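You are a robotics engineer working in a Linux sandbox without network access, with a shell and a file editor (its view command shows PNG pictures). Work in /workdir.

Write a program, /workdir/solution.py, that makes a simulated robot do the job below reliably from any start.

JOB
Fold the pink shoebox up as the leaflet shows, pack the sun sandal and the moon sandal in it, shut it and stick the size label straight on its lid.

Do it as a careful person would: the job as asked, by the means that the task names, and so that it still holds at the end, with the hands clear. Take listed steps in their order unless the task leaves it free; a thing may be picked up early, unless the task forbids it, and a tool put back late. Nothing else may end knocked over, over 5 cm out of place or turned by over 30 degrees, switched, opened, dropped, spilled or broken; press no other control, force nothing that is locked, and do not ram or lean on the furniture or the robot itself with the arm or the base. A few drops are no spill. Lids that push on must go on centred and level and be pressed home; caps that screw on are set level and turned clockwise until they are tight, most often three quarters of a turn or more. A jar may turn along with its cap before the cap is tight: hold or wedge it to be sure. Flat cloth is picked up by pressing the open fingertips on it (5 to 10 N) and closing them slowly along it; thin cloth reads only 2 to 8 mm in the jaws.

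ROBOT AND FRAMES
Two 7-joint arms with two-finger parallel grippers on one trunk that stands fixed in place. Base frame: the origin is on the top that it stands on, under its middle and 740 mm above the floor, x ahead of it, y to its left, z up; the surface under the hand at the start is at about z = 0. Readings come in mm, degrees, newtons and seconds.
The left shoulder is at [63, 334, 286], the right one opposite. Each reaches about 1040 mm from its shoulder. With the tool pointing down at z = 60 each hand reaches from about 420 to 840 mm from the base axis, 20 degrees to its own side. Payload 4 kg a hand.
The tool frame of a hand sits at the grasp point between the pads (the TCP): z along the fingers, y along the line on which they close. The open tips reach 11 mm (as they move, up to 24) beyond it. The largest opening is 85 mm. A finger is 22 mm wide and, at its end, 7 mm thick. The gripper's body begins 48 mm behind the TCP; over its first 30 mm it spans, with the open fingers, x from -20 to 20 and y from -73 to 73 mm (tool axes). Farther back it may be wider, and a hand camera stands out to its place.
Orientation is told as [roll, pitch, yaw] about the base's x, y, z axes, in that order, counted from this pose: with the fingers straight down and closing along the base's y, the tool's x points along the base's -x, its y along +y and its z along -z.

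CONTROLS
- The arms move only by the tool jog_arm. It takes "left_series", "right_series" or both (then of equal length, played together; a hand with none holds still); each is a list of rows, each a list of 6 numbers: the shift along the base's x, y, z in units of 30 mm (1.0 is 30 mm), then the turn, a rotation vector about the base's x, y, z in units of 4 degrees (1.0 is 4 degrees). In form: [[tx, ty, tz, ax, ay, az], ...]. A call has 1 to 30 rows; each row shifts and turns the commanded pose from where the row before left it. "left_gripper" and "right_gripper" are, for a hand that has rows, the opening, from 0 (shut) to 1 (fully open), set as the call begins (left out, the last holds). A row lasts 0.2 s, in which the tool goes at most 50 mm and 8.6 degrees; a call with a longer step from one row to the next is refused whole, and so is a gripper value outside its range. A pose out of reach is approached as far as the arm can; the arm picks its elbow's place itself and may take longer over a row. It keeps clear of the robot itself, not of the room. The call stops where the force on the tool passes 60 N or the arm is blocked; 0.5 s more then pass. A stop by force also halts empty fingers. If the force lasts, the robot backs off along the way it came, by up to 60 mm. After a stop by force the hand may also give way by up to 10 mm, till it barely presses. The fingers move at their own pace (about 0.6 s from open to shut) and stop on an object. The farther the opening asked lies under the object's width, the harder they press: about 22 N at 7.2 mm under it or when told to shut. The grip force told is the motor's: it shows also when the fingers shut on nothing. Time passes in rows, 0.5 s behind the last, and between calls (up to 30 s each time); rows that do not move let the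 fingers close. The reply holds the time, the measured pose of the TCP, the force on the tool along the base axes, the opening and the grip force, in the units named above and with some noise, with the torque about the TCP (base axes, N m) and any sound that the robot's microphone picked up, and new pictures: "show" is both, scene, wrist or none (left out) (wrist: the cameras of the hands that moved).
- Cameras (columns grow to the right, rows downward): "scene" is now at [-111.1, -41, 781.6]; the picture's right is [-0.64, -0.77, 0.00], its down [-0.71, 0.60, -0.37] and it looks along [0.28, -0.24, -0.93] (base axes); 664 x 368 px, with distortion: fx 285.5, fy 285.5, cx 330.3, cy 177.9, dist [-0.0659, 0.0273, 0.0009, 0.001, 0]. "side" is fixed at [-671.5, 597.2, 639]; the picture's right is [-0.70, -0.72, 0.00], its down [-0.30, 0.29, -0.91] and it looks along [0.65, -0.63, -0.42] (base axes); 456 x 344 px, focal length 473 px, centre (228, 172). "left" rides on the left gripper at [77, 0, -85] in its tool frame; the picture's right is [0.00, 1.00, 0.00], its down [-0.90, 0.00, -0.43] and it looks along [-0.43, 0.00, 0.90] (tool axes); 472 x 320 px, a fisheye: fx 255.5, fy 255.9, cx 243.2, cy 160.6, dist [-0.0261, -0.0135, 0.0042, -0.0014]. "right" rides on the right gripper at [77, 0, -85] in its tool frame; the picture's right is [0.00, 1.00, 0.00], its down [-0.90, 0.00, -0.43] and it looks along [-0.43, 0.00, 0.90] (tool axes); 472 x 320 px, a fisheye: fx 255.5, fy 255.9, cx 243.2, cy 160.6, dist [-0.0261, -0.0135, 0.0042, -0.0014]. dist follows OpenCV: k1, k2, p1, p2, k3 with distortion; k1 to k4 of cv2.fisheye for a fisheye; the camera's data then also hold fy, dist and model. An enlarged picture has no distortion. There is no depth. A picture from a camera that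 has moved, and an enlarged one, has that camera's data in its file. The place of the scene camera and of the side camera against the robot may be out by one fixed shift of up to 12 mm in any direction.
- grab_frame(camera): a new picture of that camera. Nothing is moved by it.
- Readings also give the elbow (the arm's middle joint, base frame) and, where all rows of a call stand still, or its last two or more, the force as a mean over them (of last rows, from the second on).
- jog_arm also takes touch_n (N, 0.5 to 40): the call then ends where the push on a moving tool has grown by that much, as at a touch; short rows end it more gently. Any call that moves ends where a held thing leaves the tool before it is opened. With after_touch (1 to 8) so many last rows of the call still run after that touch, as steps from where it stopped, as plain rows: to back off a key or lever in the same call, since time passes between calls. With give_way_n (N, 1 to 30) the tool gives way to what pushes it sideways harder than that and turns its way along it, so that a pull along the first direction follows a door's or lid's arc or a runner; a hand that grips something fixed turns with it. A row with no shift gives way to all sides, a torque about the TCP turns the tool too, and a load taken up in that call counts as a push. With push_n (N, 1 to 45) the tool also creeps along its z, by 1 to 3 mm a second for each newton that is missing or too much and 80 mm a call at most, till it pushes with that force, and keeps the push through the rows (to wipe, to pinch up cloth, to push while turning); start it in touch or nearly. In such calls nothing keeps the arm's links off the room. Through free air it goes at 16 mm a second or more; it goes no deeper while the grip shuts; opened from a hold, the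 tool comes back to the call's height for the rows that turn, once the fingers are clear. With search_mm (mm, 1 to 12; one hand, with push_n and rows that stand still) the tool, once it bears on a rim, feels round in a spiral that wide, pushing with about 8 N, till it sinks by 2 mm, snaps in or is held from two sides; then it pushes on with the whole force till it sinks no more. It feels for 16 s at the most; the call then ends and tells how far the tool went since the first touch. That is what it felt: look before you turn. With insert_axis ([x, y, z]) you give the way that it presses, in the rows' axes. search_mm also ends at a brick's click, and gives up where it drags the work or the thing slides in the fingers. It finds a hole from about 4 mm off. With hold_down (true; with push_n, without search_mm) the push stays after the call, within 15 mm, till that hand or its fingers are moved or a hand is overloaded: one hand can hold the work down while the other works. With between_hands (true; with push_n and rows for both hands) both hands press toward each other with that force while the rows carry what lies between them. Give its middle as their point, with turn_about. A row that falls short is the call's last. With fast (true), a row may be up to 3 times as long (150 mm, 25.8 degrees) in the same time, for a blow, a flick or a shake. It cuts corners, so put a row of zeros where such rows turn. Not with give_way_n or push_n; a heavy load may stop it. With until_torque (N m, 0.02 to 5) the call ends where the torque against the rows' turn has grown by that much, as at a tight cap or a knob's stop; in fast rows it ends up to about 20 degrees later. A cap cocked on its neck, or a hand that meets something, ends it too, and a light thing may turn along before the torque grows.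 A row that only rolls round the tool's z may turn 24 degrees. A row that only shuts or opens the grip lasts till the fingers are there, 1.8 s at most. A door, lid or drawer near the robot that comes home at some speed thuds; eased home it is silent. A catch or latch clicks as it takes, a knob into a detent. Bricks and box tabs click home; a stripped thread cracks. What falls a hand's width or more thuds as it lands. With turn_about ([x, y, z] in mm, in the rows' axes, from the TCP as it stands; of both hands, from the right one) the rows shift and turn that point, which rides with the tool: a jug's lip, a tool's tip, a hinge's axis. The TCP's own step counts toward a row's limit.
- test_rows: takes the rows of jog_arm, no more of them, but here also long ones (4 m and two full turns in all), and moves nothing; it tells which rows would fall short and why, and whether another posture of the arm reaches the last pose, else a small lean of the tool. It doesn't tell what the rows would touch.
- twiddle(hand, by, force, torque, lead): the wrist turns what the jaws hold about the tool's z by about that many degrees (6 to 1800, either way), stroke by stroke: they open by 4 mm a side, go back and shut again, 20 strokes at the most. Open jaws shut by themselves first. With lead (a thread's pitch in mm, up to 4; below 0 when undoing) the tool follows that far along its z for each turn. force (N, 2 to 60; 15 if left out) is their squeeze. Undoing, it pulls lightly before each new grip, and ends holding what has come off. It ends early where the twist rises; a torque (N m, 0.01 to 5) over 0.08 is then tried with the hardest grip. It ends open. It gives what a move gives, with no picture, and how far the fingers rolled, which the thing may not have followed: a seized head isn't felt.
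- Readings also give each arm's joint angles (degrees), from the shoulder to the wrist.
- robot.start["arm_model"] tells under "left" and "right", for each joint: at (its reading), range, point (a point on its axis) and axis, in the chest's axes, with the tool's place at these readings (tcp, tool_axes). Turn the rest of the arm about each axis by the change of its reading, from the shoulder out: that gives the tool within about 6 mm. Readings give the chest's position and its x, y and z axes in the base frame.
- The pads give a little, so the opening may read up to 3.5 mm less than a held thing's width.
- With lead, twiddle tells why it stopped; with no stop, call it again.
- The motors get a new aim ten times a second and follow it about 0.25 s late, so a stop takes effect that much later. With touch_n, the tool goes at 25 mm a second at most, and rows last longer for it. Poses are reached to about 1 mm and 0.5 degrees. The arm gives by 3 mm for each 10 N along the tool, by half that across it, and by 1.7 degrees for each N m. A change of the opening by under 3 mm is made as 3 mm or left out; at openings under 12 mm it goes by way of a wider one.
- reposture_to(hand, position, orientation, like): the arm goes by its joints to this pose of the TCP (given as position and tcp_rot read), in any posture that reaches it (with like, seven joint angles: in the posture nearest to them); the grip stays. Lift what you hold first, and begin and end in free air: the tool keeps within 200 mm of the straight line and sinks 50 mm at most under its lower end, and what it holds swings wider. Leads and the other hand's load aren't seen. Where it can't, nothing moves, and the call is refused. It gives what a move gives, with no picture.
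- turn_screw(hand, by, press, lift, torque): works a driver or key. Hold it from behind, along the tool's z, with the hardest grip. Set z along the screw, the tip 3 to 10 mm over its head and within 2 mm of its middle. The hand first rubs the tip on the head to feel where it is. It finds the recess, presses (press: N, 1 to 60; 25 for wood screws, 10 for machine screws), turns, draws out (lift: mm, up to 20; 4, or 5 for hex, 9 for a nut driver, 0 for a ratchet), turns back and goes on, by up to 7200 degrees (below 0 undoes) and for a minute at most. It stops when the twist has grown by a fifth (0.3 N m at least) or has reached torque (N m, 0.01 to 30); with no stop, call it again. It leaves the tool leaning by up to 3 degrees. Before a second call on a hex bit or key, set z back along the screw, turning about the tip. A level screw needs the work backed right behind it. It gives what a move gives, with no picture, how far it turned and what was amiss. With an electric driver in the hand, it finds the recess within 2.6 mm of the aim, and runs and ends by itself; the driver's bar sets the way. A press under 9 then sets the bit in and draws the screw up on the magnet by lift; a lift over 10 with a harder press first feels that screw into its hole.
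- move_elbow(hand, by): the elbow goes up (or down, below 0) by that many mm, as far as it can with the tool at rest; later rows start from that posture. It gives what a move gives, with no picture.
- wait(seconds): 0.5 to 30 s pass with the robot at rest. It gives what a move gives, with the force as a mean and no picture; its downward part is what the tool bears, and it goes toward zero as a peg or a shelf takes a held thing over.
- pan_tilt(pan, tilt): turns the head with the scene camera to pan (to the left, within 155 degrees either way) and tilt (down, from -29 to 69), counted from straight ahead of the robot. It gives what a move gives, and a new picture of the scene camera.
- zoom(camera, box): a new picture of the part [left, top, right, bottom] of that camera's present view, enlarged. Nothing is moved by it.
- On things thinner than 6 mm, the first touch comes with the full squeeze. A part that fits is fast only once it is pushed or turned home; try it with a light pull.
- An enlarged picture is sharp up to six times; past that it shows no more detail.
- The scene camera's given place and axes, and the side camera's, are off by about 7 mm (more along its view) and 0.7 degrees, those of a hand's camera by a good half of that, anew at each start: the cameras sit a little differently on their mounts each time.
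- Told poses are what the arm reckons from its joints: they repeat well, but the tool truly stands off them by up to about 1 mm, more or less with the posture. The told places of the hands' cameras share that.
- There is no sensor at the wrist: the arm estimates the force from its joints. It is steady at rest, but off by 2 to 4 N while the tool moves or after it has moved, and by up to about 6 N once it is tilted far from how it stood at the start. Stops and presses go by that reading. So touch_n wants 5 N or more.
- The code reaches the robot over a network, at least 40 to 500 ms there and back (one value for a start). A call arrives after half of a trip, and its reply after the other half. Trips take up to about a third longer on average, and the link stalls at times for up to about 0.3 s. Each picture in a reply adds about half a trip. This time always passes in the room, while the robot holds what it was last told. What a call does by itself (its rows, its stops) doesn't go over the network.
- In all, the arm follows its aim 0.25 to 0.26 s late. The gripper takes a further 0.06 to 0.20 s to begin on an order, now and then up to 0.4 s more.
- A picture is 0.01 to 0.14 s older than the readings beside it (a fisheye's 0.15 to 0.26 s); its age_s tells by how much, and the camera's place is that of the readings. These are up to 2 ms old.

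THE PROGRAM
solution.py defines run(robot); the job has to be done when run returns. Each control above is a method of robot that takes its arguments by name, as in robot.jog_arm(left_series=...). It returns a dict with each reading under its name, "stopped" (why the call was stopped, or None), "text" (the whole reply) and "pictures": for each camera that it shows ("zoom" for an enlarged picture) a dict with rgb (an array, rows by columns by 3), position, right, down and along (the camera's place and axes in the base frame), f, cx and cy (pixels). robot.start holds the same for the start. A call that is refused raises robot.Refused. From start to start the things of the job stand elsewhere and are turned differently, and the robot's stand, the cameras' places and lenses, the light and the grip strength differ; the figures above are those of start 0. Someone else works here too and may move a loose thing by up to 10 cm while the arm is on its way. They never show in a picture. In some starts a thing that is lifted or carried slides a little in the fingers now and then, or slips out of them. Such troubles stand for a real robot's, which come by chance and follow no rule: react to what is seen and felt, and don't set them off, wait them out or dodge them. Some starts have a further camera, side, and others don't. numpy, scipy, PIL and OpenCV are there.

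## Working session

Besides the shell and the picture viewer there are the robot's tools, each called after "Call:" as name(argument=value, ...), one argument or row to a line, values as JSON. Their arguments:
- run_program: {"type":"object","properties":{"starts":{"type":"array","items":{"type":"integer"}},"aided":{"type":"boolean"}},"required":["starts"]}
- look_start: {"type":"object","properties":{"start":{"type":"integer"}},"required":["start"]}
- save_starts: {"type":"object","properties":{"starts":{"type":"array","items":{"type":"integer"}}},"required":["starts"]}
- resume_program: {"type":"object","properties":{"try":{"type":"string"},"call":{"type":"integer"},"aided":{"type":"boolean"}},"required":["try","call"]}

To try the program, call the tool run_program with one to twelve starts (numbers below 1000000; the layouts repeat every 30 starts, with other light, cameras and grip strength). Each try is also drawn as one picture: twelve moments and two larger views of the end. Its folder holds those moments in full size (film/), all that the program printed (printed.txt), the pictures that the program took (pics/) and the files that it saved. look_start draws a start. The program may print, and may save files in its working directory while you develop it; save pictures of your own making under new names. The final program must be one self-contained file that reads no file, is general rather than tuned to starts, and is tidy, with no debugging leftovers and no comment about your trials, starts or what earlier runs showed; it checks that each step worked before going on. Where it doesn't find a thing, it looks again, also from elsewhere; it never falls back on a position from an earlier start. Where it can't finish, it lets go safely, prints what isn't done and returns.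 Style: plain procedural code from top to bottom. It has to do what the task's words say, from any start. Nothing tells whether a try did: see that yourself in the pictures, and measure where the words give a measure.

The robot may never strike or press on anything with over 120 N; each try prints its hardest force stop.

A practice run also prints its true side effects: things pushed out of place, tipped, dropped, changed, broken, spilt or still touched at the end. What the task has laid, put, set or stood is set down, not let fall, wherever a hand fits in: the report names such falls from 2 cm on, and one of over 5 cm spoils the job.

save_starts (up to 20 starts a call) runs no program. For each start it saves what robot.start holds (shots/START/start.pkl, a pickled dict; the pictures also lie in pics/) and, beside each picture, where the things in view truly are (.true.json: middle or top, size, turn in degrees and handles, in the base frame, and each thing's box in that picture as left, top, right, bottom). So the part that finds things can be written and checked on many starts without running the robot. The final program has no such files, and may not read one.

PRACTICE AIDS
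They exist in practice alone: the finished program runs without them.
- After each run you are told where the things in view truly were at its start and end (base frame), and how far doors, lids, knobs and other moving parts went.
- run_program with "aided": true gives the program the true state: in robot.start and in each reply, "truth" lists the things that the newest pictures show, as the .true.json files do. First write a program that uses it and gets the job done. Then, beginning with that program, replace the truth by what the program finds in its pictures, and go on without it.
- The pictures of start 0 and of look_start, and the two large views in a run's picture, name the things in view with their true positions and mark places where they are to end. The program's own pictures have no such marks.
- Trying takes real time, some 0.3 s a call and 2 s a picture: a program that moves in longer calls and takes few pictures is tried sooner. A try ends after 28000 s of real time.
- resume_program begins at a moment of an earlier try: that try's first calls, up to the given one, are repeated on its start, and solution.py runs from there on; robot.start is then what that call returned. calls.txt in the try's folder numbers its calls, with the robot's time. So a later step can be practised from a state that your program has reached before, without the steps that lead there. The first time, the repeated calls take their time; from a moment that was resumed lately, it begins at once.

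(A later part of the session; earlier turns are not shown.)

```bash
cd /workdir && cat src/a_geo.py src/b_arm.py
```

```text
"""Fold the pink shoebox, pack the two sandals, shut the lid and stick the size label on it.

Lengths are in mm and angles in degrees. A pose is a pair (position, axes as columns).
The box's own frame has u along the front wall, v toward the lid's hinge and z up.
"""
import itertools

import cv2
import numpy as np
from scipy import ndimage
from scipy.spatial.transform import Rotation

# Everything that is known so far: the robot, its last readings and what has been seen.
WORLD = {}

X, Y, Z = np.eye(3)
HANDS = ('left', 'right')
OTHER = {'left': 'right', 'right': 'left'}


# ---------------------------------------------------------------- geometry

def vec(*values):
    return np.array(values, float)


def unit(v):
    return np.asarray(v, float) / np.linalg.norm(v)


def sin(angle):
    return np.sin(np.radians(angle))


def cos(angle):
    return np.cos(np.radians(angle))


def wrap(angle):
    return (angle + 180) % 360 - 180


def heading(v):
    return float(np.degrees(np.arctan2(v[1], v[0])))


def turn(axis, angle):
    return Rotation.from_rotvec(unit(axis) * np.radians(angle)).as_matrix()


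def angle_between(a, b):
    return float(np.degrees(np.arccos(np.clip((np.sum(a * b) - 1) / 2, -1, 1))))


def level_pose(x, y, yaw, z=0.0):
    return vec(x, y, z), turn(Z, yaw)


def compose(a, b):
    return a[0] + a[1] @ b[0], a[1] @ b[1]


def inverse(a):
    return -a[1].T @ a[0], a[1].T


def place(pose, points):
    return pose[0] + np.asarray(points, float) @ pose[1].T


def shifted(pose, by):
    return pose[0] + by, pose[1]


def backed(pose, by):
    """The tool pose drawn back along the fingers."""
    return pose[0] - by * pose[1][:, 2], pose[1]


def swung(point, axis, angle):
    """The motion that turns things about an axis through a point."""
    axes = turn(axis, angle)
    return point - axes @ point, axes


def blend(a, b, share):
    twist = Rotation.from_matrix(b[1] @ a[1].T).as_rotvec()
    return a[0] + share * (b[0] - a[0]), Rotation.from_rotvec(share * twist).as_matrix() @ a[1]


def rectangle(x0, x1, y0, y1):
    return np.array([(x0, y0), (x1, y0), (x1, y1), (x0, y1)], float)


def at_height(outline, z):
    return np.c_[outline, np.full(len(outline), z)]


def outward_normals(outline):
    edges = np.roll(outline, -1, 0) - outline
    normals = np.c_[edges[:, 1], -edges[:, 0]] / np.linalg.norm(edges, axis=1)[:, None]
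    return normals * np.sign(np.sum(normals * (outline - outline.mean(0)), 1))[:, None]


def prism(pose, outline, low, high):
    """A solid: a convex outline in the pose's x-y plane, drawn out along its z."""
    outline = np.asarray(outline, float)
    normals = outward_normals(outline)
    return {'pose': pose, 'outline': outline, 'normals': normals,
            'offsets': np.sum(normals * outline, 1), 'low': low, 'high': high}


def distance_to(solid, points):
    local = (points.reshape(-1, 3) - solid['pose'][0]) @ solid['pose'][1]
    side = (solid['normals'] @ local[:, :2].T - solid['offsets'][:, None]).max(0)
    cap = np.maximum(solid['low'] - local[:, 2], local[:, 2] - solid['high'])
    outside = np.hypot(np.maximum(side, 0), np.maximum(cap, 0))
    return (outside + np.minimum(np.maximum(side, cap), 0)).reshape(points.shape[:-1])


ORIGIN = level_pose(0, 0, 0)


# ---------------------------------------------------------------- the blank

CARD = 1.6
WALL_V, WALL_TOP, SIDE_U, EAR_U, WING_U = 60.0, 128.0, 88.2, 86.0, 80.0
ROLL_U, INNER_U, INNER_END, TUCK_V, TUCK_END = 156.3, 161.0, 227.5, 245.7, 309.0


def blank_panels():
    """Each panel's parent, a point on its crease, the crease's axis and its outline when flat."""
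    panels = {
        'base': (None, (0, 0), X, rectangle(-SIDE_U, SIDE_U, -WALL_V, WALL_V)),
        'front': ('base', (0, -WALL_V), -X, rectangle(-EAR_U, EAR_U, -127.6, -WALL_V)),
        'back': ('base', (0, WALL_V), X, rectangle(-EAR_U, EAR_U, WALL_V, WALL_TOP)),
        'lid': ('back', (0, WALL_TOP), X, rectangle(-WING_U, WING_U, WALL_TOP, TUCK_V)),
        'tuck': ('lid', (0, TUCK_V), X,
                 [(-76, TUCK_V), (76, TUCK_V), (76, 289), (70, 303), (56, TUCK_END),
                  (-56, TUCK_END), (-70, 303), (-76, 289)]),
    }
    ear = np.array([(EAR_U, 62), (137.5, 62), (141.5, 66), (141.5, 111), (117.5, 125), (EAR_U, 126.5)])
    wing = np.array([(WING_U, 131.5), (88, 132.5), (98, 136.5), (110, 143.5), (124, 158),
                     (139.6, 180.5), (139.6, 221), (WING_U, 242)])
    inner = np.array([(INNER_U, -58), (INNER_END, -55), (INNER_END, 55), (INNER_U, 58)])
    for side in (1, -1):
        axis = -side * Y
        panels['front ear', side] = ('front', (side * EAR_U, 0), axis, ear * (side, -1))
        panels['back ear', side] = ('back', (side * EAR_U, 0), axis, ear * (side, 1))
        panels['outer', side] = ('base', (side * SIDE_U, 0), axis,
                                 rectangle(SIDE_U, ROLL_U, -61, 61) * (side, 1))
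        panels['rim', side] = (('outer', side), (side * ROLL_U, 0), axis,
                               rectangle(ROLL_U, INNER_U, -58, 58) * (side, 1))
        panels['inner', side] = (('rim', side), (side * INNER_U, 0), axis, inner * (side, 1))
        panels['wing', side] = ('lid', (side * WING_U, 0), axis, wing * (side, 1))
    return {name: (parent, vec(*point, CARD / 2), axis, np.array(outline, float))
            for name, (parent, point, axis, outline) in panels.items()}


PANELS = blank_panels()


def panel_poses(folds, pose=ORIGIN):
    """For each panel, the motion from where it lies in the flat blank to where it is."""
    poses = {'base': pose}
    for name, (parent, point, axis, _) in PANELS.items():
        if parent:
            poses[name] = compose(poses[parent], swung(point, axis, folds[name]))
    return poses


def box_solids(changes=None, without=()):
    """The panels that stand off the table, as they are or with some folds changed."""
    if 'box' not in WORLD:
        return []
    poses = panel_poses({**WORLD['folds'], **(changes or {})}, WORLD['box'])
    return [prism(poses[name], PANELS[name][3], 0, CARD) for name in PANELS
            if name not in without and place(poses[name], at_height(PANELS[name][3], 0))[:, 2].max() > 6]


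# ---------------------------------------------------------------- the arms

SIDE = {'left': 1, 'right': -1}
SHOULDER = {'left': vec(60, 330, 285.7), 'right': vec(60, -330, 285.7)}
UPPER_ARM, FOREARM, HAND = 420.8, 314.4, 309.5
JOINT_HIGH = vec(175, 126, 175, 145, 175, 117, 175)
JOINT_LOW = vec(-175, -126, -175, 12, -175, -117, -175)
DOWN = np.diag([-1.0, 1.0, -1.0])
HEAD = vec(-110, 0, 790)
MAST = [prism(ORIGIN, [(52 * cos(a), 52 * sin(a)) for a in range(0, 360, 45)], 0, 85),
        prism(ORIGIN, rectangle(-120, 75, -34, 34), 80, 115),
        prism((vec(-5, 0, 100), turn(Y, -12)), rectangle(-25, 25, -25, 25), 0, 720),
        prism(ORIGIN, rectangle(-260, -50, -105, 105), 730, 950)]
FINGER_BALLS, HAND_BALLS = 4, 20


def tip_reach(opening):
    """How far the fingertips stand beyond the TCP."""
    return np.sqrt(57.5 ** 2 - (opening / 2 - 5.7) ** 2) - 33.0


def tool_axes(along, across):
    """Tool axes with the fingers pointing along one direction and closing across another."""
    z = unit(along)
    y = unit(across - z * (across @ z))
    return np.c_[np.cross(y, z), y, z]


def tip_at(point, axes, opening=0.0, x=0.0, y=0.0):
    """The tool pose that puts a spot on the end of the fingers at a point."""
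    return point - axes @ vec(x, y, tip_reach(opening)), axes


def hand_balls(opening):
    """Balls (x, y, z, radius) in the tool frame that cover the hand, the fingers first."""
    pairs = [(0, opening / 2 + 2, 10, 12), (0, opening / 2 + 8, -15, 15), (0, opening / 4 + 30, -42, 18),
             (0, 50, -66, 21), (0, 22, -88, 25), (58, 28, -155, 27)]
    singles = [(0, 0, -62, 22), (0, 0, -124, 41), (-42, 0, -103, 23), (82, 0, -101, 21),
               (0, 0, -170, 40), (0, 0, -215, 40), (0, 0, -260, 48), (0, 0, -HAND, 58)]
    return np.array([(x, s * y, z, r) for x, y, z, r in pairs for s in (1, -1)] + singles, float)


def about_z(a):
    c, s, o = np.cos(a), np.sin(a), np.zeros_like(a)
    return np.stack([c, -s, o, s, c, o, o, o, o + 1], -1).reshape(np.shape(a) + (3, 3))


def about_y(a):
    c, s, o = np.cos(a), np.sin(a), np.zeros_like(a)
    return np.stack([c, o, s, o, o + 1, o, -s, o, c], -1).reshape(np.shape(a) + (3, 3))


def forward(hand, joints):
    """Elbow, wrist, TCP, tool axes and joint axes for any number of postures."""
    s, a = SIDE[hand], np.radians(joints)
    frames = [about_z(-s * a[..., 0])]
    for i in range(1, 7):
        frames.append(frames[-1] @ (about_y(a[..., i]) if i % 2 else about_z(s * a[..., i])))
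    elbow = SHOULDER[hand] + UPPER_ARM * frames[1][..., 2]
    wrist = elbow + FOREARM * frames[3][..., 2]
    spindles = [f[..., 1] if i % 2 else (s if i else -s) * f[..., 2] for i, f in enumerate(frames)]
    return elbow, wrist, wrist + HAND * frames[6][..., 2], frames[6] * (-1, -1, 1), np.stack(spindles, -2)


def postures(hand, position, axes, twist, flip):
    """Joint angles for tool poses, given the upper arm's twist and the way the wrist bends."""
    s = SIDE[hand]
    w = position - HAND * axes[..., 2] - SHOULDER[hand]
    a4 = np.arccos(np.clip((np.sum(w * w, -1) - UPPER_ARM ** 2 - FOREARM ** 2)
                           / (2 * UPPER_ARM * FOREARM), -1, 1))
    a3 = np.full_like(a4, s * np.radians(twist))
    x, y = FOREARM * np.sin(a4) * np.cos(a3), FOREARM * np.sin(a4) * np.sin(a3)
    z = UPPER_ARM + FOREARM * np.cos(a4)
    a2 = np.arccos(np.clip(w[..., 2] / np.hypot(x, z), -1, 1)) - np.arctan2(x, z)
    a1 = np.arctan2(w[..., 1], w[..., 0]) - np.arctan2(y, x * np.cos(a2) + z * np.sin(a2))
    rest = np.swapaxes(about_z(a1) @ about_y(a2) @ about_z(a3) @ about_y(a4), -1, -2) @ (axes * (-1, -1, 1))
    a5 = np.arctan2(flip * rest[..., 1, 2], flip * rest[..., 0, 2])
    a6 = flip * np.arccos(np.clip(rest[..., 2, 2], -1, 1))
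    a7 = np.arctan2(flip * rest[..., 2, 1], -flip * rest[..., 2, 0])
    return wrap(np.degrees(np.stack([-s * a1, a2, s * a3, a4, s * a5, a6, s * a7], -1)))


def follow(hand, joints, position, axes):
    """The postures that small jogs to these poses lead to, and by how much they miss them."""
    for _ in range(2):
        elbow, wrist, tcp, now, spindles = forward(hand, joints)
        pivots = np.stack([np.broadcast_to(SHOULDER[hand], tcp.shape)] * 3 + [elbow] + [wrist] * 3, 1)
        jacobian = np.concatenate([np.cross(spindles, tcp[:, None] - pivots) / 300, spindles], 2)
        error = np.c_[(position - tcp) / 300, np.cross(now, axes, axis=1).sum(2) / 2]
        square = np.swapaxes(jacobian, 1, 2) @ jacobian + 1e-4 * np.eye(6)
        joints = joints + np.degrees(jacobian @ np.linalg.solve(square, error[..., None]))[..., 0]
    return joints, 300 * np.linalg.norm(error, axis=1)


def arm_balls(hand, joints, opening=85.0):
    """Centres and radii of balls that cover the hand, the arm and what the hand carries."""
    elbow, wrist, tcp, axes, _ = forward(hand, joints)
    local = np.vstack([hand_balls(opening), WORLD['load'][hand]])
    riding = tcp[..., None, :] + local[:, :3] @ np.swapaxes(axes, -1, -2)
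    links = [wrist + share * (elbow - wrist) for share in (0.25, 0.5, 0.75, 1)]
    links += [elbow + share * (SHOULDER[hand] - elbow) for share in (0.2, 0.4, 0.6, 0.8, 1)]
    links += [np.broadcast_to(SHOULDER[hand] - drop * Z, tcp.shape) for drop in (70, 130, 190, 250)]
    centres = np.concatenate([riding[..., :HAND_BALLS, :], np.stack(links, -2), riding[..., HAND_BALLS:, :]], -2)
    radii = np.r_[local[:HAND_BALLS, 3], 45, 46, 52, 68, 56, 50, 50, 56, 66, 54, 52, 52, 52, local[HAND_BALLS:, 3]]
    return centres, radii


def gap_between(a, b):
    """The least gap between each set of balls in a and all the balls in b."""
    others = b[0].reshape(-1, 3)
    squares = np.sum(a[0] ** 2, -1)[..., None] + np.sum(others ** 2, 1) - 2 * a[0] @ others.T
    gaps = np.sqrt(np.maximum(squares, 0)) - np.resize(b[1], len(others))
    return (gaps.min(-1) - a[1]).min(-1)


def clearance(balls, card, fingers_touch):
    """The least room that each posture leaves; card may be passed more closely than hard things."""
    centres, radii = balls
    own, loose = slice(HAND_BALLS + 5, HAND_BALLS + 13), np.r_[:HAND_BALLS + 7, HAND_BALLS + 13:len(radii)]
    far = np.r_[:HAND_BALLS, HAND_BALLS + 13:len(radii)]
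    room = gap_between((centres[..., far, :], radii[far]), (centres.reshape(-1, len(radii), 3)[0, own][3:], radii[own][3:]))
    body = slice(FINGER_BALLS, HAND_BALLS + 4)
    room = np.minimum(room, (centres[..., body, 2] - radii[body]).min(-1) + 8)
    for solid in MAST + list(WORLD['solids'].values()):
        room = np.minimum(room, (distance_to(solid, centres[..., loose, :]) - radii[loose]).min(-1))
    near = slice(FINGER_BALLS if fingers_touch else 0, HAND_BALLS + 2)
    for solid in card:
        room = np.minimum(room, (distance_to(solid, centres[..., near, :]) - radii[near]).min(-1) + 12)
    return room


# ---------------------------------------------------------------- moving

def note(reply):
    if 'left_position' in reply:
        WORLD['reading'] = reply
    return reply


def reading(hand, name):
    return np.array(WORLD['reading'][f'{hand}_{name}'], float)


def tool_pose(hand):
    axes = Rotation.from_euler('xyz', reading(hand, 'tcp_rot'), degrees=True).as_matrix() @ DOWN
    return reading(hand, 'position'), axes


def pause(seconds):
    note(WORLD['robot'].wait(seconds=seconds))


def jog_rows(start, poses, step):
    rows = []
    for pose in poses:
        shift = pose[0] - start[0]
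        twist = np.degrees(Rotation.from_matrix(pose[1] @ start[1].T).as_rotvec())
        count = int(max(np.linalg.norm(shift) / step, np.linalg.norm(twist) / 8)) + 1
        rows += [(np.r_[shift / 30, twist / 4] / count, blend(start, pose, (i + 1) / count)) for i in range(count)]
        start = pose
    return rows


def move(hand, poses, step=25.0, opening=None, **options):
    """Jog a hand through poses, by at most step mm a row. Returns why it stopped early, if it did."""
    rows = jog_rows(WORLD['aim'][hand], poses, step)
    grip = {} if opening is None else {f'{hand}_gripper': opening / 85}
    while rows:
        series = {f'{hand}_series': [row.tolist() for row, _ in rows[:30]]}
        stopped = note(WORLD['robot'].jog_arm(**series, **grip, **options))['stopped']
        grip = {}
        if stopped:
            WORLD['aim'][hand] = tool_pose(hand)
            if 'held thing' not in stopped or len(WORLD['load'][hand]):
                return stopped
            done = int(np.argmin([np.linalg.norm(pose[0] - tool_pose(hand)[0]) for _, pose in rows[:30]]))
            rows = jog_rows(WORLD['aim'][hand], [pose for _, pose in rows[min(done + 1, len(rows) - 1):]], 45)
        else:
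            WORLD['aim'][hand], rows = rows[:30][-1][1], rows[30:]
    if np.linalg.norm(WORLD['aim'][hand][0] - tool_pose(hand)[0]) > 20:
        WORLD['aim'][hand] = tool_pose(hand)
        return 'it fell short'
    return None


def set_opening(hand, opening):
    move(hand, [WORLD['aim'][hand]], opening=opening)


def joint_span(a, b):
    return np.abs((b - a) * (1.5, 1.5, 1, 1, 0.6, 0.8, 0.5)).max(-1)


def free_legs(hand, starts, ends, blocker, margin):
    """Which straight joint-space legs keep the margin from everything."""
    starts, ends = np.broadcast_arrays(np.atleast_2d(starts), np.atleast_2d(ends))
    count = int(joint_span(starts, ends).max() / 4) + 3
    free, card = np.ones(len(starts), bool), box_solids()
    for shares in (np.linspace(0, 1, 7)[1:], np.linspace(0, 1, count)[1:]):
        if free.any():
            joints = starts[free, None] + shares[:, None] * (ends - starts)[free, None]
            balls = arm_balls(hand, joints, float(reading(hand, 'opening')))
            room = np.minimum(clearance(balls, card, False), gap_between(balls, blocker))
            free[free] = room.min(1) > margin
    return free


def route(hand, start, goal, other_joints, apart):
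    """Postures that lead from start to goal past everything, or None."""
    if joint_span(start, goal) < 0.5:
        return []
    blocker = arm_balls(OTHER[hand], other_joints, float(reading(OTHER[hand], 'opening')))
    ends = arm_balls(hand, np.array([start, goal]), float(reading(hand, 'opening')))
    gaps = gap_between(ends, blocker)
    room = np.minimum(clearance(ends, box_solids(), False), gaps)
    if room[1] < 0 or gaps[1] < apart:
        return None
    margin = min(25.0, room.min() - 3)
    if free_legs(hand, start, goal, blocker, margin)[0]:
        return [goal]
    random = WORLD['random']
    for spread in (12, 25, 45):
        vias = start + random.uniform(0, 1, (120, 1)) * (goal - start) + random.normal(0, spread, (120, 7))
        vias = np.clip(vias - vec(0, spread / 2, 0, spread / 2, 0, 0, 0), JOINT_LOW + 8, JOINT_HIGH - 8)
        vias = vias[(vias[:, 1] > -25) & (np.abs(vias[:, 5]) > 12)]
        vias = vias[np.argsort(joint_span(start, vias) + joint_span(vias, goal))]
        out, back = free_legs(hand, start, vias, blocker, margin), free_legs(hand, goal, vias, blocker, margin)
        if (out & back).any():
            return [vias[out & back][0], goal]
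        for first in vias[out][:5] if back.any() and spread > 12 else ():
            joined = free_legs(hand, first, vias[back][:15], blocker, margin)
            if joined.any():
                return [first, vias[back][:15][joined][0], goal]
    return None


def reposture(hand, start, goal):
    """Go along a straight joint-space leg, in pieces over which the tool keeps near a line."""
    track = forward(hand, start + np.linspace(0, 1, 11)[:, None] * (goal - start))[2]
    bulge = np.linalg.norm(track - np.linspace(track[0], track[-1], 11), axis=1).max()
    if bulge > 110 or track[:, 2].min() < min(track[0, 2], track[-1, 2]) - 30:
        reposture(hand, start, (start + goal) / 2)
        reposture(hand, (start + goal) / 2, goal)
        return
    position, axes = forward(hand, goal)[2:4]
    orientation = Rotation.from_matrix(axes @ DOWN).as_euler('xyz', degrees=True)
    note(WORLD['robot'].reposture_to(hand=hand, position=position.tolist(),
                                     orientation=orientation.tolist(), like=goal.tolist()))
    WORLD['aim'][hand] = position, axes


def rests(hand):
    """Ways for a hand that has nothing to do: stay, or wait high up and out of the head's view."""
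    now = reading(hand, 'joint angles')
    joints = np.array([now] + [(swing, lean, 0, bend, 0, min(110, 180 - lean - bend), np.clip(now[6], -150, 150))
                               for swing in range(-160, 161, 20) for lean, bend in ((5, 90), (20, 70), (-15, 95))])
    centres, radii = arm_balls(hand, joints)
    room = clearance((centres, radii), box_solids(), False)
    costs = 0.15 * joint_span(now, joints) + np.maximum(0, 60 - room)
    costs[0] = 0
    if 'box' in WORLD:
        sight = np.linspace(HEAD, WORLD['box'][0], 10), np.linspace(0, 200, 10)
        costs += 0.5 * np.maximum(0, -gap_between((centres[:, :HAND_BALLS + 7], radii[:HAND_BALLS + 7]), sight))
    return [{'hand': hand, 'joints': joints[i], 'balls': (centres[i:i + 1], radii), 'cost': costs[i]}
            for i in np.argsort(costs) if i == 0 or room[i] > 25]


def itinerary(goals):
    """Legs that bring both arms to their goal postures, one arm at a time, or None."""
    orders = [[(hand, goals[hand]), (OTHER[hand], goals[OTHER[hand]])] for hand in HANDS]
    for hand in HANDS:
        busy = arm_balls(OTHER[hand], np.linspace(reading(OTHER[hand], 'joint angles'), goals[OTHER[hand]], 6))
        aside = [rest['joints'] for rest in rests(hand) if gap_between(rest['balls'], busy).min() > 70]
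        orders += [[(hand, joints), (OTHER[hand], goals[OTHER[hand]]), (hand, goals[hand])] for joints in aside[:1]]
    for order in orders:
        now, legs = {hand: reading(hand, 'joint angles') for hand in HANDS}, []
        for hand, goal in order:
            settled = joint_span(now[OTHER[hand]], goals[OTHER[hand]]) < 0.5
            stops = route(hand, now[hand], goal, now[OTHER[hand]], 0 if settled else 45)
            if stops is None:
                break
            legs += [(hand, a, b) for a, b in zip([now[hand]] + stops, stops)]
            now[hand] = goal
        else:
            return legs
    return None


def way(poses, opening=0.0, cost=0.0, hands=HANDS, touch=True, **details):
    """One manner of doing a stroke: the tool poses from its start in free air to its end."""
    return {'poses': poses, 'opening': opening, 'cost': cost, 'hands': hands, 'touch': touch, **details}


def evenly(poses, count):
    """Positions and axes at even steps along a list of poses."""
    positions = np.array([pose[0] for pose in poses + poses[-1:]])
    turns = Rotation.from_matrix(np.array([pose[1] for pose in poses + poses[-1:]]))
    twists = (turns[1:] * turns[:-1].inv()).as_rotvec()
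    lengths = np.linalg.norm(np.diff(positions, axis=0), axis=1) + 200 * np.linalg.norm(twists, axis=1) + 1e-6
    marks = np.interp(np.linspace(0, lengths.sum(), count), np.r_[0, np.cumsum(lengths)], np.arange(len(positions)))
    index = np.minimum(marks.astype(int), len(poses) - 1)
    share = (marks - index)[:, None]
    return (positions[index] + share * (positions[index + 1] - positions[index]),
            (Rotation.from_rotvec(share * twists[index]) * turns[index]).as_matrix())


def options(hand, ways, frame, card, from_here=False):
    """The ways that this hand can go through, each with a posture to start in, the best first."""
    ways = [w for w in ways if hand in w['hands']]
    if not ways:
        return []
    count = int(np.clip(max(len(jog_rows(w['poses'][0], w['poses'], 30)) for w in ways[:3]), 3, 70))
    tracks = [evenly([compose(frame, pose) for pose in w['poses']], count) for w in ways]
    positions, axes = np.array([t[0] for t in tracks]), np.array([t[1] for t in tracks])
    now = reading(hand, 'joint angles')
    seeds = [np.tile(now, (len(ways), 1))] if from_here else [
        postures(hand, positions[:, 0], axes[:, 0], twist, flip)
        for twist in (0, 30, -30, 65, -65) for flip in (1, -1)]
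    index, joints = np.tile(np.arange(len(ways)), len(seeds)), np.concatenate(seeds)[:, None]
    for i in range(count):
        reached, miss = follow(hand, joints[:, -1], positions[index, i], axes[index, i])
        good = ((miss < 10) & (np.abs(reached - joints[:, -1]).max(1) < 35)
                & np.all((reached > JOINT_LOW + 2) & (reached < JOINT_HIGH - 2), 1))
        index, joints = index[good], np.concatenate([joints, reached[:, None]], 1)[good]
    if not len(index):
        return []
    joints = joints[:, 1:]
    centres, radii = arm_balls(hand, joints, ways[0]['opening'])
    room = clearance((centres, radii), card, ways[0]['touch']).min(1)
    slack = np.minimum(joints - JOINT_LOW, JOINT_HIGH - joints).min(1)
    costs = (np.array([w['cost'] for w in ways])[index] + np.maximum(0, 35 - room)
             + np.maximum(0, vec(15, 15, 15, 6, 25, 12, 25) - slack).sum(1) + 0.1 * np.abs(joints[:, 0, 2])
             + np.maximum(0, 20 - np.abs(joints[..., 5]).min(1)) + 0.06 * joint_span(now, joints[:, 0]))
    return [{**ways[index[i]], 'hand': hand, 'joints': joints[i, 0], 'last': joints[i, -1], 'room': room[i],
             'balls': (centres[i], radii), 'cost': costs[i]} for i in np.argsort(costs) if room[i] > 8]


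def pairings(ways, helps=None, frame=ORIGIN, card=None, help_card=None):
    """Pairs of a way for one hand and a way for the other that keep clear of each other, the best first."""
    card = box_solids() if card is None else card
    found = []
    for hand in HANDS:
        works = options(hand, ways, frame, card)[:60]
        if not works:
            continue
        helpers = rests(OTHER[hand]) if helps is None else options(
            OTHER[hand], helps, frame, card if help_card is None else help_card)[:250]
        if not helpers:
            continue
        middles = np.array([h['balls'][0][len(h['balls'][0]) // 2] for h in helpers]), helpers[0]['balls'][1]
        for work in works:
            if len(found) > 5 and work['cost'] + helpers[0]['cost'] > sorted(f[0] for f in found)[5]:
                break
            rough = gap_between(middles, (work['balls'][0][::3], work['balls'][1]))
            ranks = np.array([h['cost'] for h in helpers]) + np.maximum(0, 45 - rough)
            for i in [i for i in np.argsort(ranks) if rough[i] > 12][:4]:
                gap = gap_between(helpers[i]['balls'], work['balls']).min()
                if gap > 12:
                    found.append((work['cost'] + helpers[i]['cost'] + max(0, 45 - gap), work, helpers[i]))
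                    break
    return sorted(found, key=lambda pairing: pairing[0])


def get_ready(found):
    """Bring both hands to the start of the best pairing that can be reached. Returns its two ways."""
    for _, work, helper in found[:8]:
        legs = itinerary({w['hand']: w['joints'] for w in (work, helper)})
        if legs is None:
            continue
        try:
            for leg in legs:
                reposture(*leg)
        except WORLD['robot'].Refused:
            continue
        return work, helper
    raise RuntimeError('the hands find no way to the work')
```

```bash
cd /workdir && cat src/d_fold.py
```

```text
# ---------------------------------------------------------------- strokes on the box

def on_box(poses):
    return [compose(WORLD['box'], pose) for pose in poses]


def leg(poses, step=25.0, opening=None, rest=0.0, bear=None):
    """A part of a stroke: poses to go through, mm a row, the opening set at its start, seconds held at its end."""
    return {'poses': poses, 'step': step, 'opening': opening, 'rest': rest, 'bear': bear}


def stroke(legs, cost=0.0, **details):
    poses = [pose for part in legs for pose in part['poses']]
    return way(poses, max(part['opening'] or 0 for part in legs), cost, legs=legs, **details)


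def sprung(angle):
    """The angle that a crease springs back to after it has been held at this one."""
    return angle * (0.4 + 0.00145 * abs(angle))


def standing_on(point, axes):
    """The pose in which the shut fingertips just touch a level surface at a point."""
    return tip_at(point + Z * (np.abs(axes[2, :2]) @ (11, 6.5)), axes)


def hold_ways(spots, push=None):
    """Ways to press the card down at one of the spots; the fingers are stiffest against a push along their x."""
    ways = []
    for (rank, spot), spin, tilt in itertools.product(enumerate(spots), range(0, 360, 30), (0, 15, -15, 28, -28, 40, -40)):
        axes = turn(Z, spin) @ turn(Y, tilt) @ DOWN
        pose = standing_on(vec(*spot, CARD)[:3], axes)
        askew = 0 if push is None else abs(axes[:, 1] @ push)
        ways.append(way([backed(pose, 90), pose], cost=3 * rank + abs(tilt) / 8 + 12 * askew, touch=len(spot) > 2, tag=(spot, spin, tilt)))
    return ways


def hold_down(holder, force=18):
    if 'legs' in holder:
        return run_legs(holder)
    hand, pose = holder['hand'], on_box(holder['poses'])[1]
    move(hand, [shifted(pose, 3 * Z)], opening=0)
    note(WORLD['robot'].jog_arm(**{f'{hand}_series': [[0] * 6] * 8}, push_n=force, hold_down=True, insert_axis=[0, 0, -1]))
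    WORLD['aim'][hand] = tool_pose(hand)


def let_up(holder):
    if 'legs' in holder:
        set_opening(holder['hand'], 30)
        return move(holder['hand'], [backed(WORLD['aim'][holder['hand']], 60)])
    pose = tool_pose(holder['hand'])
    WORLD['aim'][holder['hand']] = shifted(pose, -10 * Z)
    move(holder['hand'], [shifted(pose, 8 * Z), backed(shifted(pose, 8 * Z), 85)])
    WORLD['aim'][holder['hand']] = tool_pose(holder['hand'])


def bear_on(hand, toward, idle):
    """Push on until the fingers bear firmly on the card's edge. Returns how much farther that took them."""
    extra = np.zeros(3)
    while np.linalg.norm(extra) < 9:
        lack = 11 - (idle - reading(hand, 'contact_force')) @ toward
        if lack >= 1: log('   lack', round(lack, 1))
        if lack < 1:
            break
        step = min(4.0, 0.7 * lack + 0.5) * toward
        move(hand, [shifted(WORLD['aim'][hand], step)], 5)
        extra += step
    return extra


def run_legs(work):
    hand, extra = work['hand'], np.zeros(3)
    for i, part in enumerate(work['legs']):
        idle = reading(hand, 'contact_force')
        poses = [shifted(pose, extra * np.clip(2 - k / 4, 0, 1)) for k, pose in enumerate(on_box(part['poses']))]
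        move(hand, poses, part['step'], part['opening'])
        snd = [l for l in WORLD['reading']['text'].split('\n') if 'sound' in l or 'click' in l]
        extra = np.zeros(3) if part['bear'] is None else bear_on(hand, WORLD['box'][1] @ part['bear'], idle)
        if part['rest']:
            pause(part['rest'])
        if WORLD.get('verbose'): peek(f'   {i} ' + st(hand) + ' '.join(snd))


def perform(job):
    work, holder = get_ready(pairings(job['ways'], job['holds'], WORLD['box'], job['card'], job['swept']))
    if job['holds']:
        hold_down(holder)
    run_legs(work)
    if job['holds']:
        let_up(holder)
    WORLD['folds'].update(job['after'])


def job_of(ways, holds, after, touched=(), passing=()):
    """A piece of work: its ways, the ways to hold the box for it, and the card that each hand has to avoid."""
    swept = box_solids() + [solid for folds in passing for solid in box_solids(folds, set(PANELS) - set(touched))]
    return {'ways': ways, 'holds': holds, 'after': after, 'card': box_solids(without=touched), 'swept': swept}


def pusher(push, spin, tilt=0.0, lean=0.0):
    """Axes for shut fingers that push along a level direction with their narrow side, tips ahead by tilt."""
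    across = np.cross(Z, push)
    return turn(push, lean) @ tool_axes(sin(tilt) * push - cos(tilt) * Z, spin * across)


def edge_at(point, axes, push):
    """The pose that puts the lowest spot of the fingertips' leading edge at a point."""
    return tip_at(point + Z * 6.5 * abs(axes[2, 1]), axes, x=11 * np.sign(axes[:, 0] @ push))


def arc_point(hinge, out, radius, angle):
    return hinge + radius * (cos(angle) * out + sin(angle) * Z)


def pry_legs(hinge, out, axes, length, angle, seconds, overhang=0.0):
    """Bear on a flat flap's edge, take it up to an angle, hold it there and ease it back."""
    def at(points):
        return [edge_at(point, axes, -out) for point in points]

    start = hinge + (length + 12) * out
    arc = [arc_point(hinge, out, length - np.interp(a, (0, 30, 90), (6, 8, 16)), a) - Z for a in np.r_[0:angle:10, angle]]
    back = [arc_point(hinge, out, length - 14, a) for a in np.linspace(angle, sprung(angle) - 12, 4)[1:]]
    away = back[-1] + 22 * out
    return [leg(at([start + overhang * out + 85 * Z, start + overhang * out + 7 * Z, start + 7 * Z]), opening=0), leg(at([start - Z, arc[0]]), 5, bear=-out),
            leg(at(arc[1:]), 6, rest=seconds), leg(at(back + [away, away + (85 - away[2]) * Z]), 15)]


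def pry_ways(hinges, out, turns):
    ways = []
    for hinge, spin, lean in itertools.product(hinges, (1, -1), (0, 12, -12, 25, -25)):
        axes = pusher(-out, spin, lean=lean)
        legs = [part for ahead, *arc in turns for part in pry_legs(hinge + ahead * out, out, axes, *arc)]
        ways.append(stroke(legs, abs(lean), tag=(spin, lean)))
    return ways


def pinch_on(name, folds, spot, out, spin, lean=0.0):
    """The pose, in the box's frame, in which the fingertips pinch a panel at a spot of the flat blank."""
    axes = turn(Z, lean) @ tool_axes(-out, spin * Z)
    return compose(panel_poses({**WORLD['folds'], **folds})[name], tip_at(vec(*spot, CARD / 2), axes))


LID = ('lid', 'tuck', ('wing', 1), ('wing', -1))


def front_wall_job(angle=159):
    ways = pry_ways([vec(u, -WALL_V, 0) for u in (35, -35)], -Y, [(0, 67.6, angle, 6)])
    moving = ('front', ('front ear', 1), ('front ear', -1))
    return job_of(ways, hold_ways([(0, 35), (0, 20)], Y), {'front': sprung(angle)}, moving, [{'front': angle}])


def tuck_lift_job(angle=142):
    ways = pry_ways([vec(0, TUCK_V, 0)], Y, [(0, TUCK_END - TUCK_V, angle, 2)])
    return job_of(ways, hold_ways([(0, 150), (0, 170)], Y), {'tuck': sprung(angle)}, ['tuck'], [{'tuck': angle}])


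def back_wall_job(angle=143):
    """Lead the lid by its tuck flap: lever it off the table, then push the wall up and over with it."""
    ways, start = [], WORLD['folds']['tuck']
    for spin, lean, lever in itertools.product((1, -1), (0, 15, -15, 30, -30), (30, 20)):
        def at(path):
            return [pinch_on('tuck', {'back': back, 'lid': slope - back, 'tuck': stand - slope},
                             (0, TUCK_END - 22), Y, spin, lean) for back, slope, stand in path]

        grip, low = at([(0, 0, start)]), start - lever
        tent = [(a, -np.degrees(np.arcsin(0.55 * sin(a))), low) for a in (0, 15, 30, 45)]
        end = at([(120, 45, 85), (sprung(angle) - 10, 32, 85)])
        legs = [leg([backed(grip[0], 70)] + grip, opening=40), leg(grip, opening=0),
                leg(at([(a, a, start + (88 - start) * a / 75) for a in (15, 30, 45, 60, 75)]), 15, rest=3),
                leg(at([(a, a, low + 0.8 * a) for a in (60, 45, 30, 15, 0)]), 15), leg(at(tent), 4),
                leg(at([(65, -10, 70), (90, 15, 80), (120, 40, 85), (angle, 52, 85)]), 10, rest=5),
                leg(end, 12), leg(end[-1:], opening=45), leg([backed(end[-1], 60)])]
        ways.append(stroke(legs, abs(lean) / 2 + (30 - lever) / 2, tag=(spin, lean, lever)))
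    moving = LID + ('back', ('back ear', 1), ('back ear', -1))
    after = {'back': sprung(angle) - 19, 'lid': -52, 'tuck': 50}
    return job_of(ways, hold_ways([(0, -15), (0, -28)], Y), after, moving, [{'back': angle, 'lid': 52 - angle, 'tuck': 30}])


def ear_job(wall, side, angle=148):
    name, end = (wall + ' ear', side), 1 if wall == 'back' else -1
    ways, start = [], WORLD['folds'][name]
    for spin, lean in itertools.product((1, -1), (0, 15, -15, 30, -30)):
        def at(angles):
            return [pinch_on(name, {name: a, wall: 88}, (side * 120, end * 104), end * Y, spin, lean) for a in angles]

        grip = shifted(*at([start]), 56 * end * (cos(WORLD['folds'][wall]) - cos(88)) * Y)
        back = at(np.linspace(angle, sprung(angle), 4)[1:])
        legs = [leg([backed(grip, 60), grip], opening=30), leg([grip], opening=0),
                leg(at(np.r_[start:angle:15, angle]), 12, rest=3), leg(back, 12),
                leg(back[-1:], opening=30), leg([backed(back[-1], 60)])]
        ways.append(stroke(legs, abs(lean) / 2, tag=(spin, lean)))
    return job_of(ways, hold_ways([(-side * 45, 0), (-side * 125, 0)]), {name: sprung(angle)}, [name], [{name: angle}])


def side_of(side):
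    return [(name, side) for name in ('outer', 'rim', 'inner')]


def side_crease_job(side):
    """Start the creases of a side: first the two at the wall's top, then the one at its foot."""
    roll = INNER_U - SIDE_U
    ways = pry_ways([vec(side * SIDE_U, 0, 0)], side * X, [(roll, INNER_END - SIDE_U - roll, 130, 1.5), (0, roll + 1, 86, 2, 45)])
    return job_of(ways, hold_ways([(-side * 40, 0)], X), dict(zip(side_of(side), (45, 0, 58))), side_of(side),
                  [dict(zip(side_of(side), (90, 0, 58)))])


def ear_holds(side):
    """Ways to hold the box by a back ear so that the back wall stands upright."""
    name, ways = ('back ear', side), []
    for spin, lean in itertools.product((1, -1), (0, 15, -15, 30, -30)):
        grip, held = (pinch_on(name, folds, (side * 116, 100), Y, spin, lean) for folds in ({}, {'back': 91}))
        ways.append(stroke([leg([backed(grip, 60), grip], opening=30), leg([grip], opening=0), leg([held], 8)], abs(lean) / 3, tag=(spin, lean)))
    return ways


def side_roll_job(side):
    """One finger stands the outer wall up while the other turns the inner wall down; a squeeze sets the tabs."""
    ways, out, start = [], side * X, WORLD['folds']['outer', side]
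    hinge, standing = vec(side * SIDE_U, 0, 0), sum(WORLD['folds'][name] for name in side_of(side))
    for spin, lean, slant in itertools.product((1, -1), (0, 12, -12, 24, -24), (42, 36)):
        def at(point, tilt, opening, below):
            """The outer finger's pad lies on a point and reaches so far below it."""
            axes = tool_axes(-sin(tilt) * out - cos(tilt) * Z, spin * out)
            return tip_at(point + below * axes[:, 2], axes @ turn(Y, lean), opening, y=spin * opening / 2)

        top = hinge + out + 70 * Z
        arc = [at(arc_point(hinge + gap * out, out, 73.5, a), slant, 55, 10)
               for a, gap in zip(np.linspace(start, 90, 5), (2, 3, 4, 6, 7))]
        over = [shifted(arc[0], arc_point(4 * out, out, 56, a) - arc_point(0, out, 56, 190 - slant))
                for a in np.linspace(standing - 18, 190 - slant, 4)]
        home = at(top - 3 * out, 0, 0, 45)
        legs = [leg([backed(over[0], 40)] + over, 12, opening=55), leg(arc, 8),
                leg([at(top - depth * Z, tilt, 55, 0) for tilt, depth in ((30, 6), (20, 8), (10, 10))], 8),
                leg([at(top, 0, 55, 12), at(top, 0, 55, 20)], 8),
                leg([at(top, 0, 36, 22), at(top, 0, 36, 40)], 8, opening=36),
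                leg([at(top, 0, 20, 45)], 8, opening=20), leg([at(top, 0, 12, 52)], 8, opening=12), leg([at(top - 3 * out, 0, 0, 52)], 8, opening=0, rest=0.5),
                leg([at(top - 3 * out, 0, 0, 60)], 3, rest=0.5),
                leg([home], opening=30), leg([backed(home, 80)])]
        ways.append(stroke(legs, abs(lean) / 2 + 42 - slant, tag=(spin, lean, slant)))
    holds = ear_holds(-side) if WORLD['folds']['outer', -side] < 80 else hold_ways([(-side * 86, 0, 69.7)], X)
    return job_of(ways, holds, dict.fromkeys(side_of(side), 90), side_of(side), [dict(zip(side_of(side), (90, 0, 90)))])


def slide_box(goal):
    """Take the box by its front wall and slide it to another place."""
    ways, start = [], WORLD['box']
    for u, spin, lean, bow in itertools.product((35, -35), (1, -1), (0, 15, -15, 30, -30), (65,)):
        grip = pinch_on('front', {'front': 90}, (u, -92), -Y, spin, lean)
        poses = [shifted(compose(blend(start, goal, share), grip), bow*sin(180*share)*X) for share in np.linspace(0, 1, 10)]
        ways.append(way([backed(poses[0], 70)] + poses + [backed(poses[-1], 70)], 40, abs(lean) / 2, tag=(u, spin, lean)))
    work, _ = get_ready(pairings(ways, card=[]))
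    hand, poses = work['hand'], work['poses']
    move(hand, poses[:2], opening=40)
    set_opening(hand, 0)
    move(hand, poses[2:-1], 20)
    set_opening(hand, 40)
    move(hand, poses[-1:])
    WORLD['box'] = goal
```

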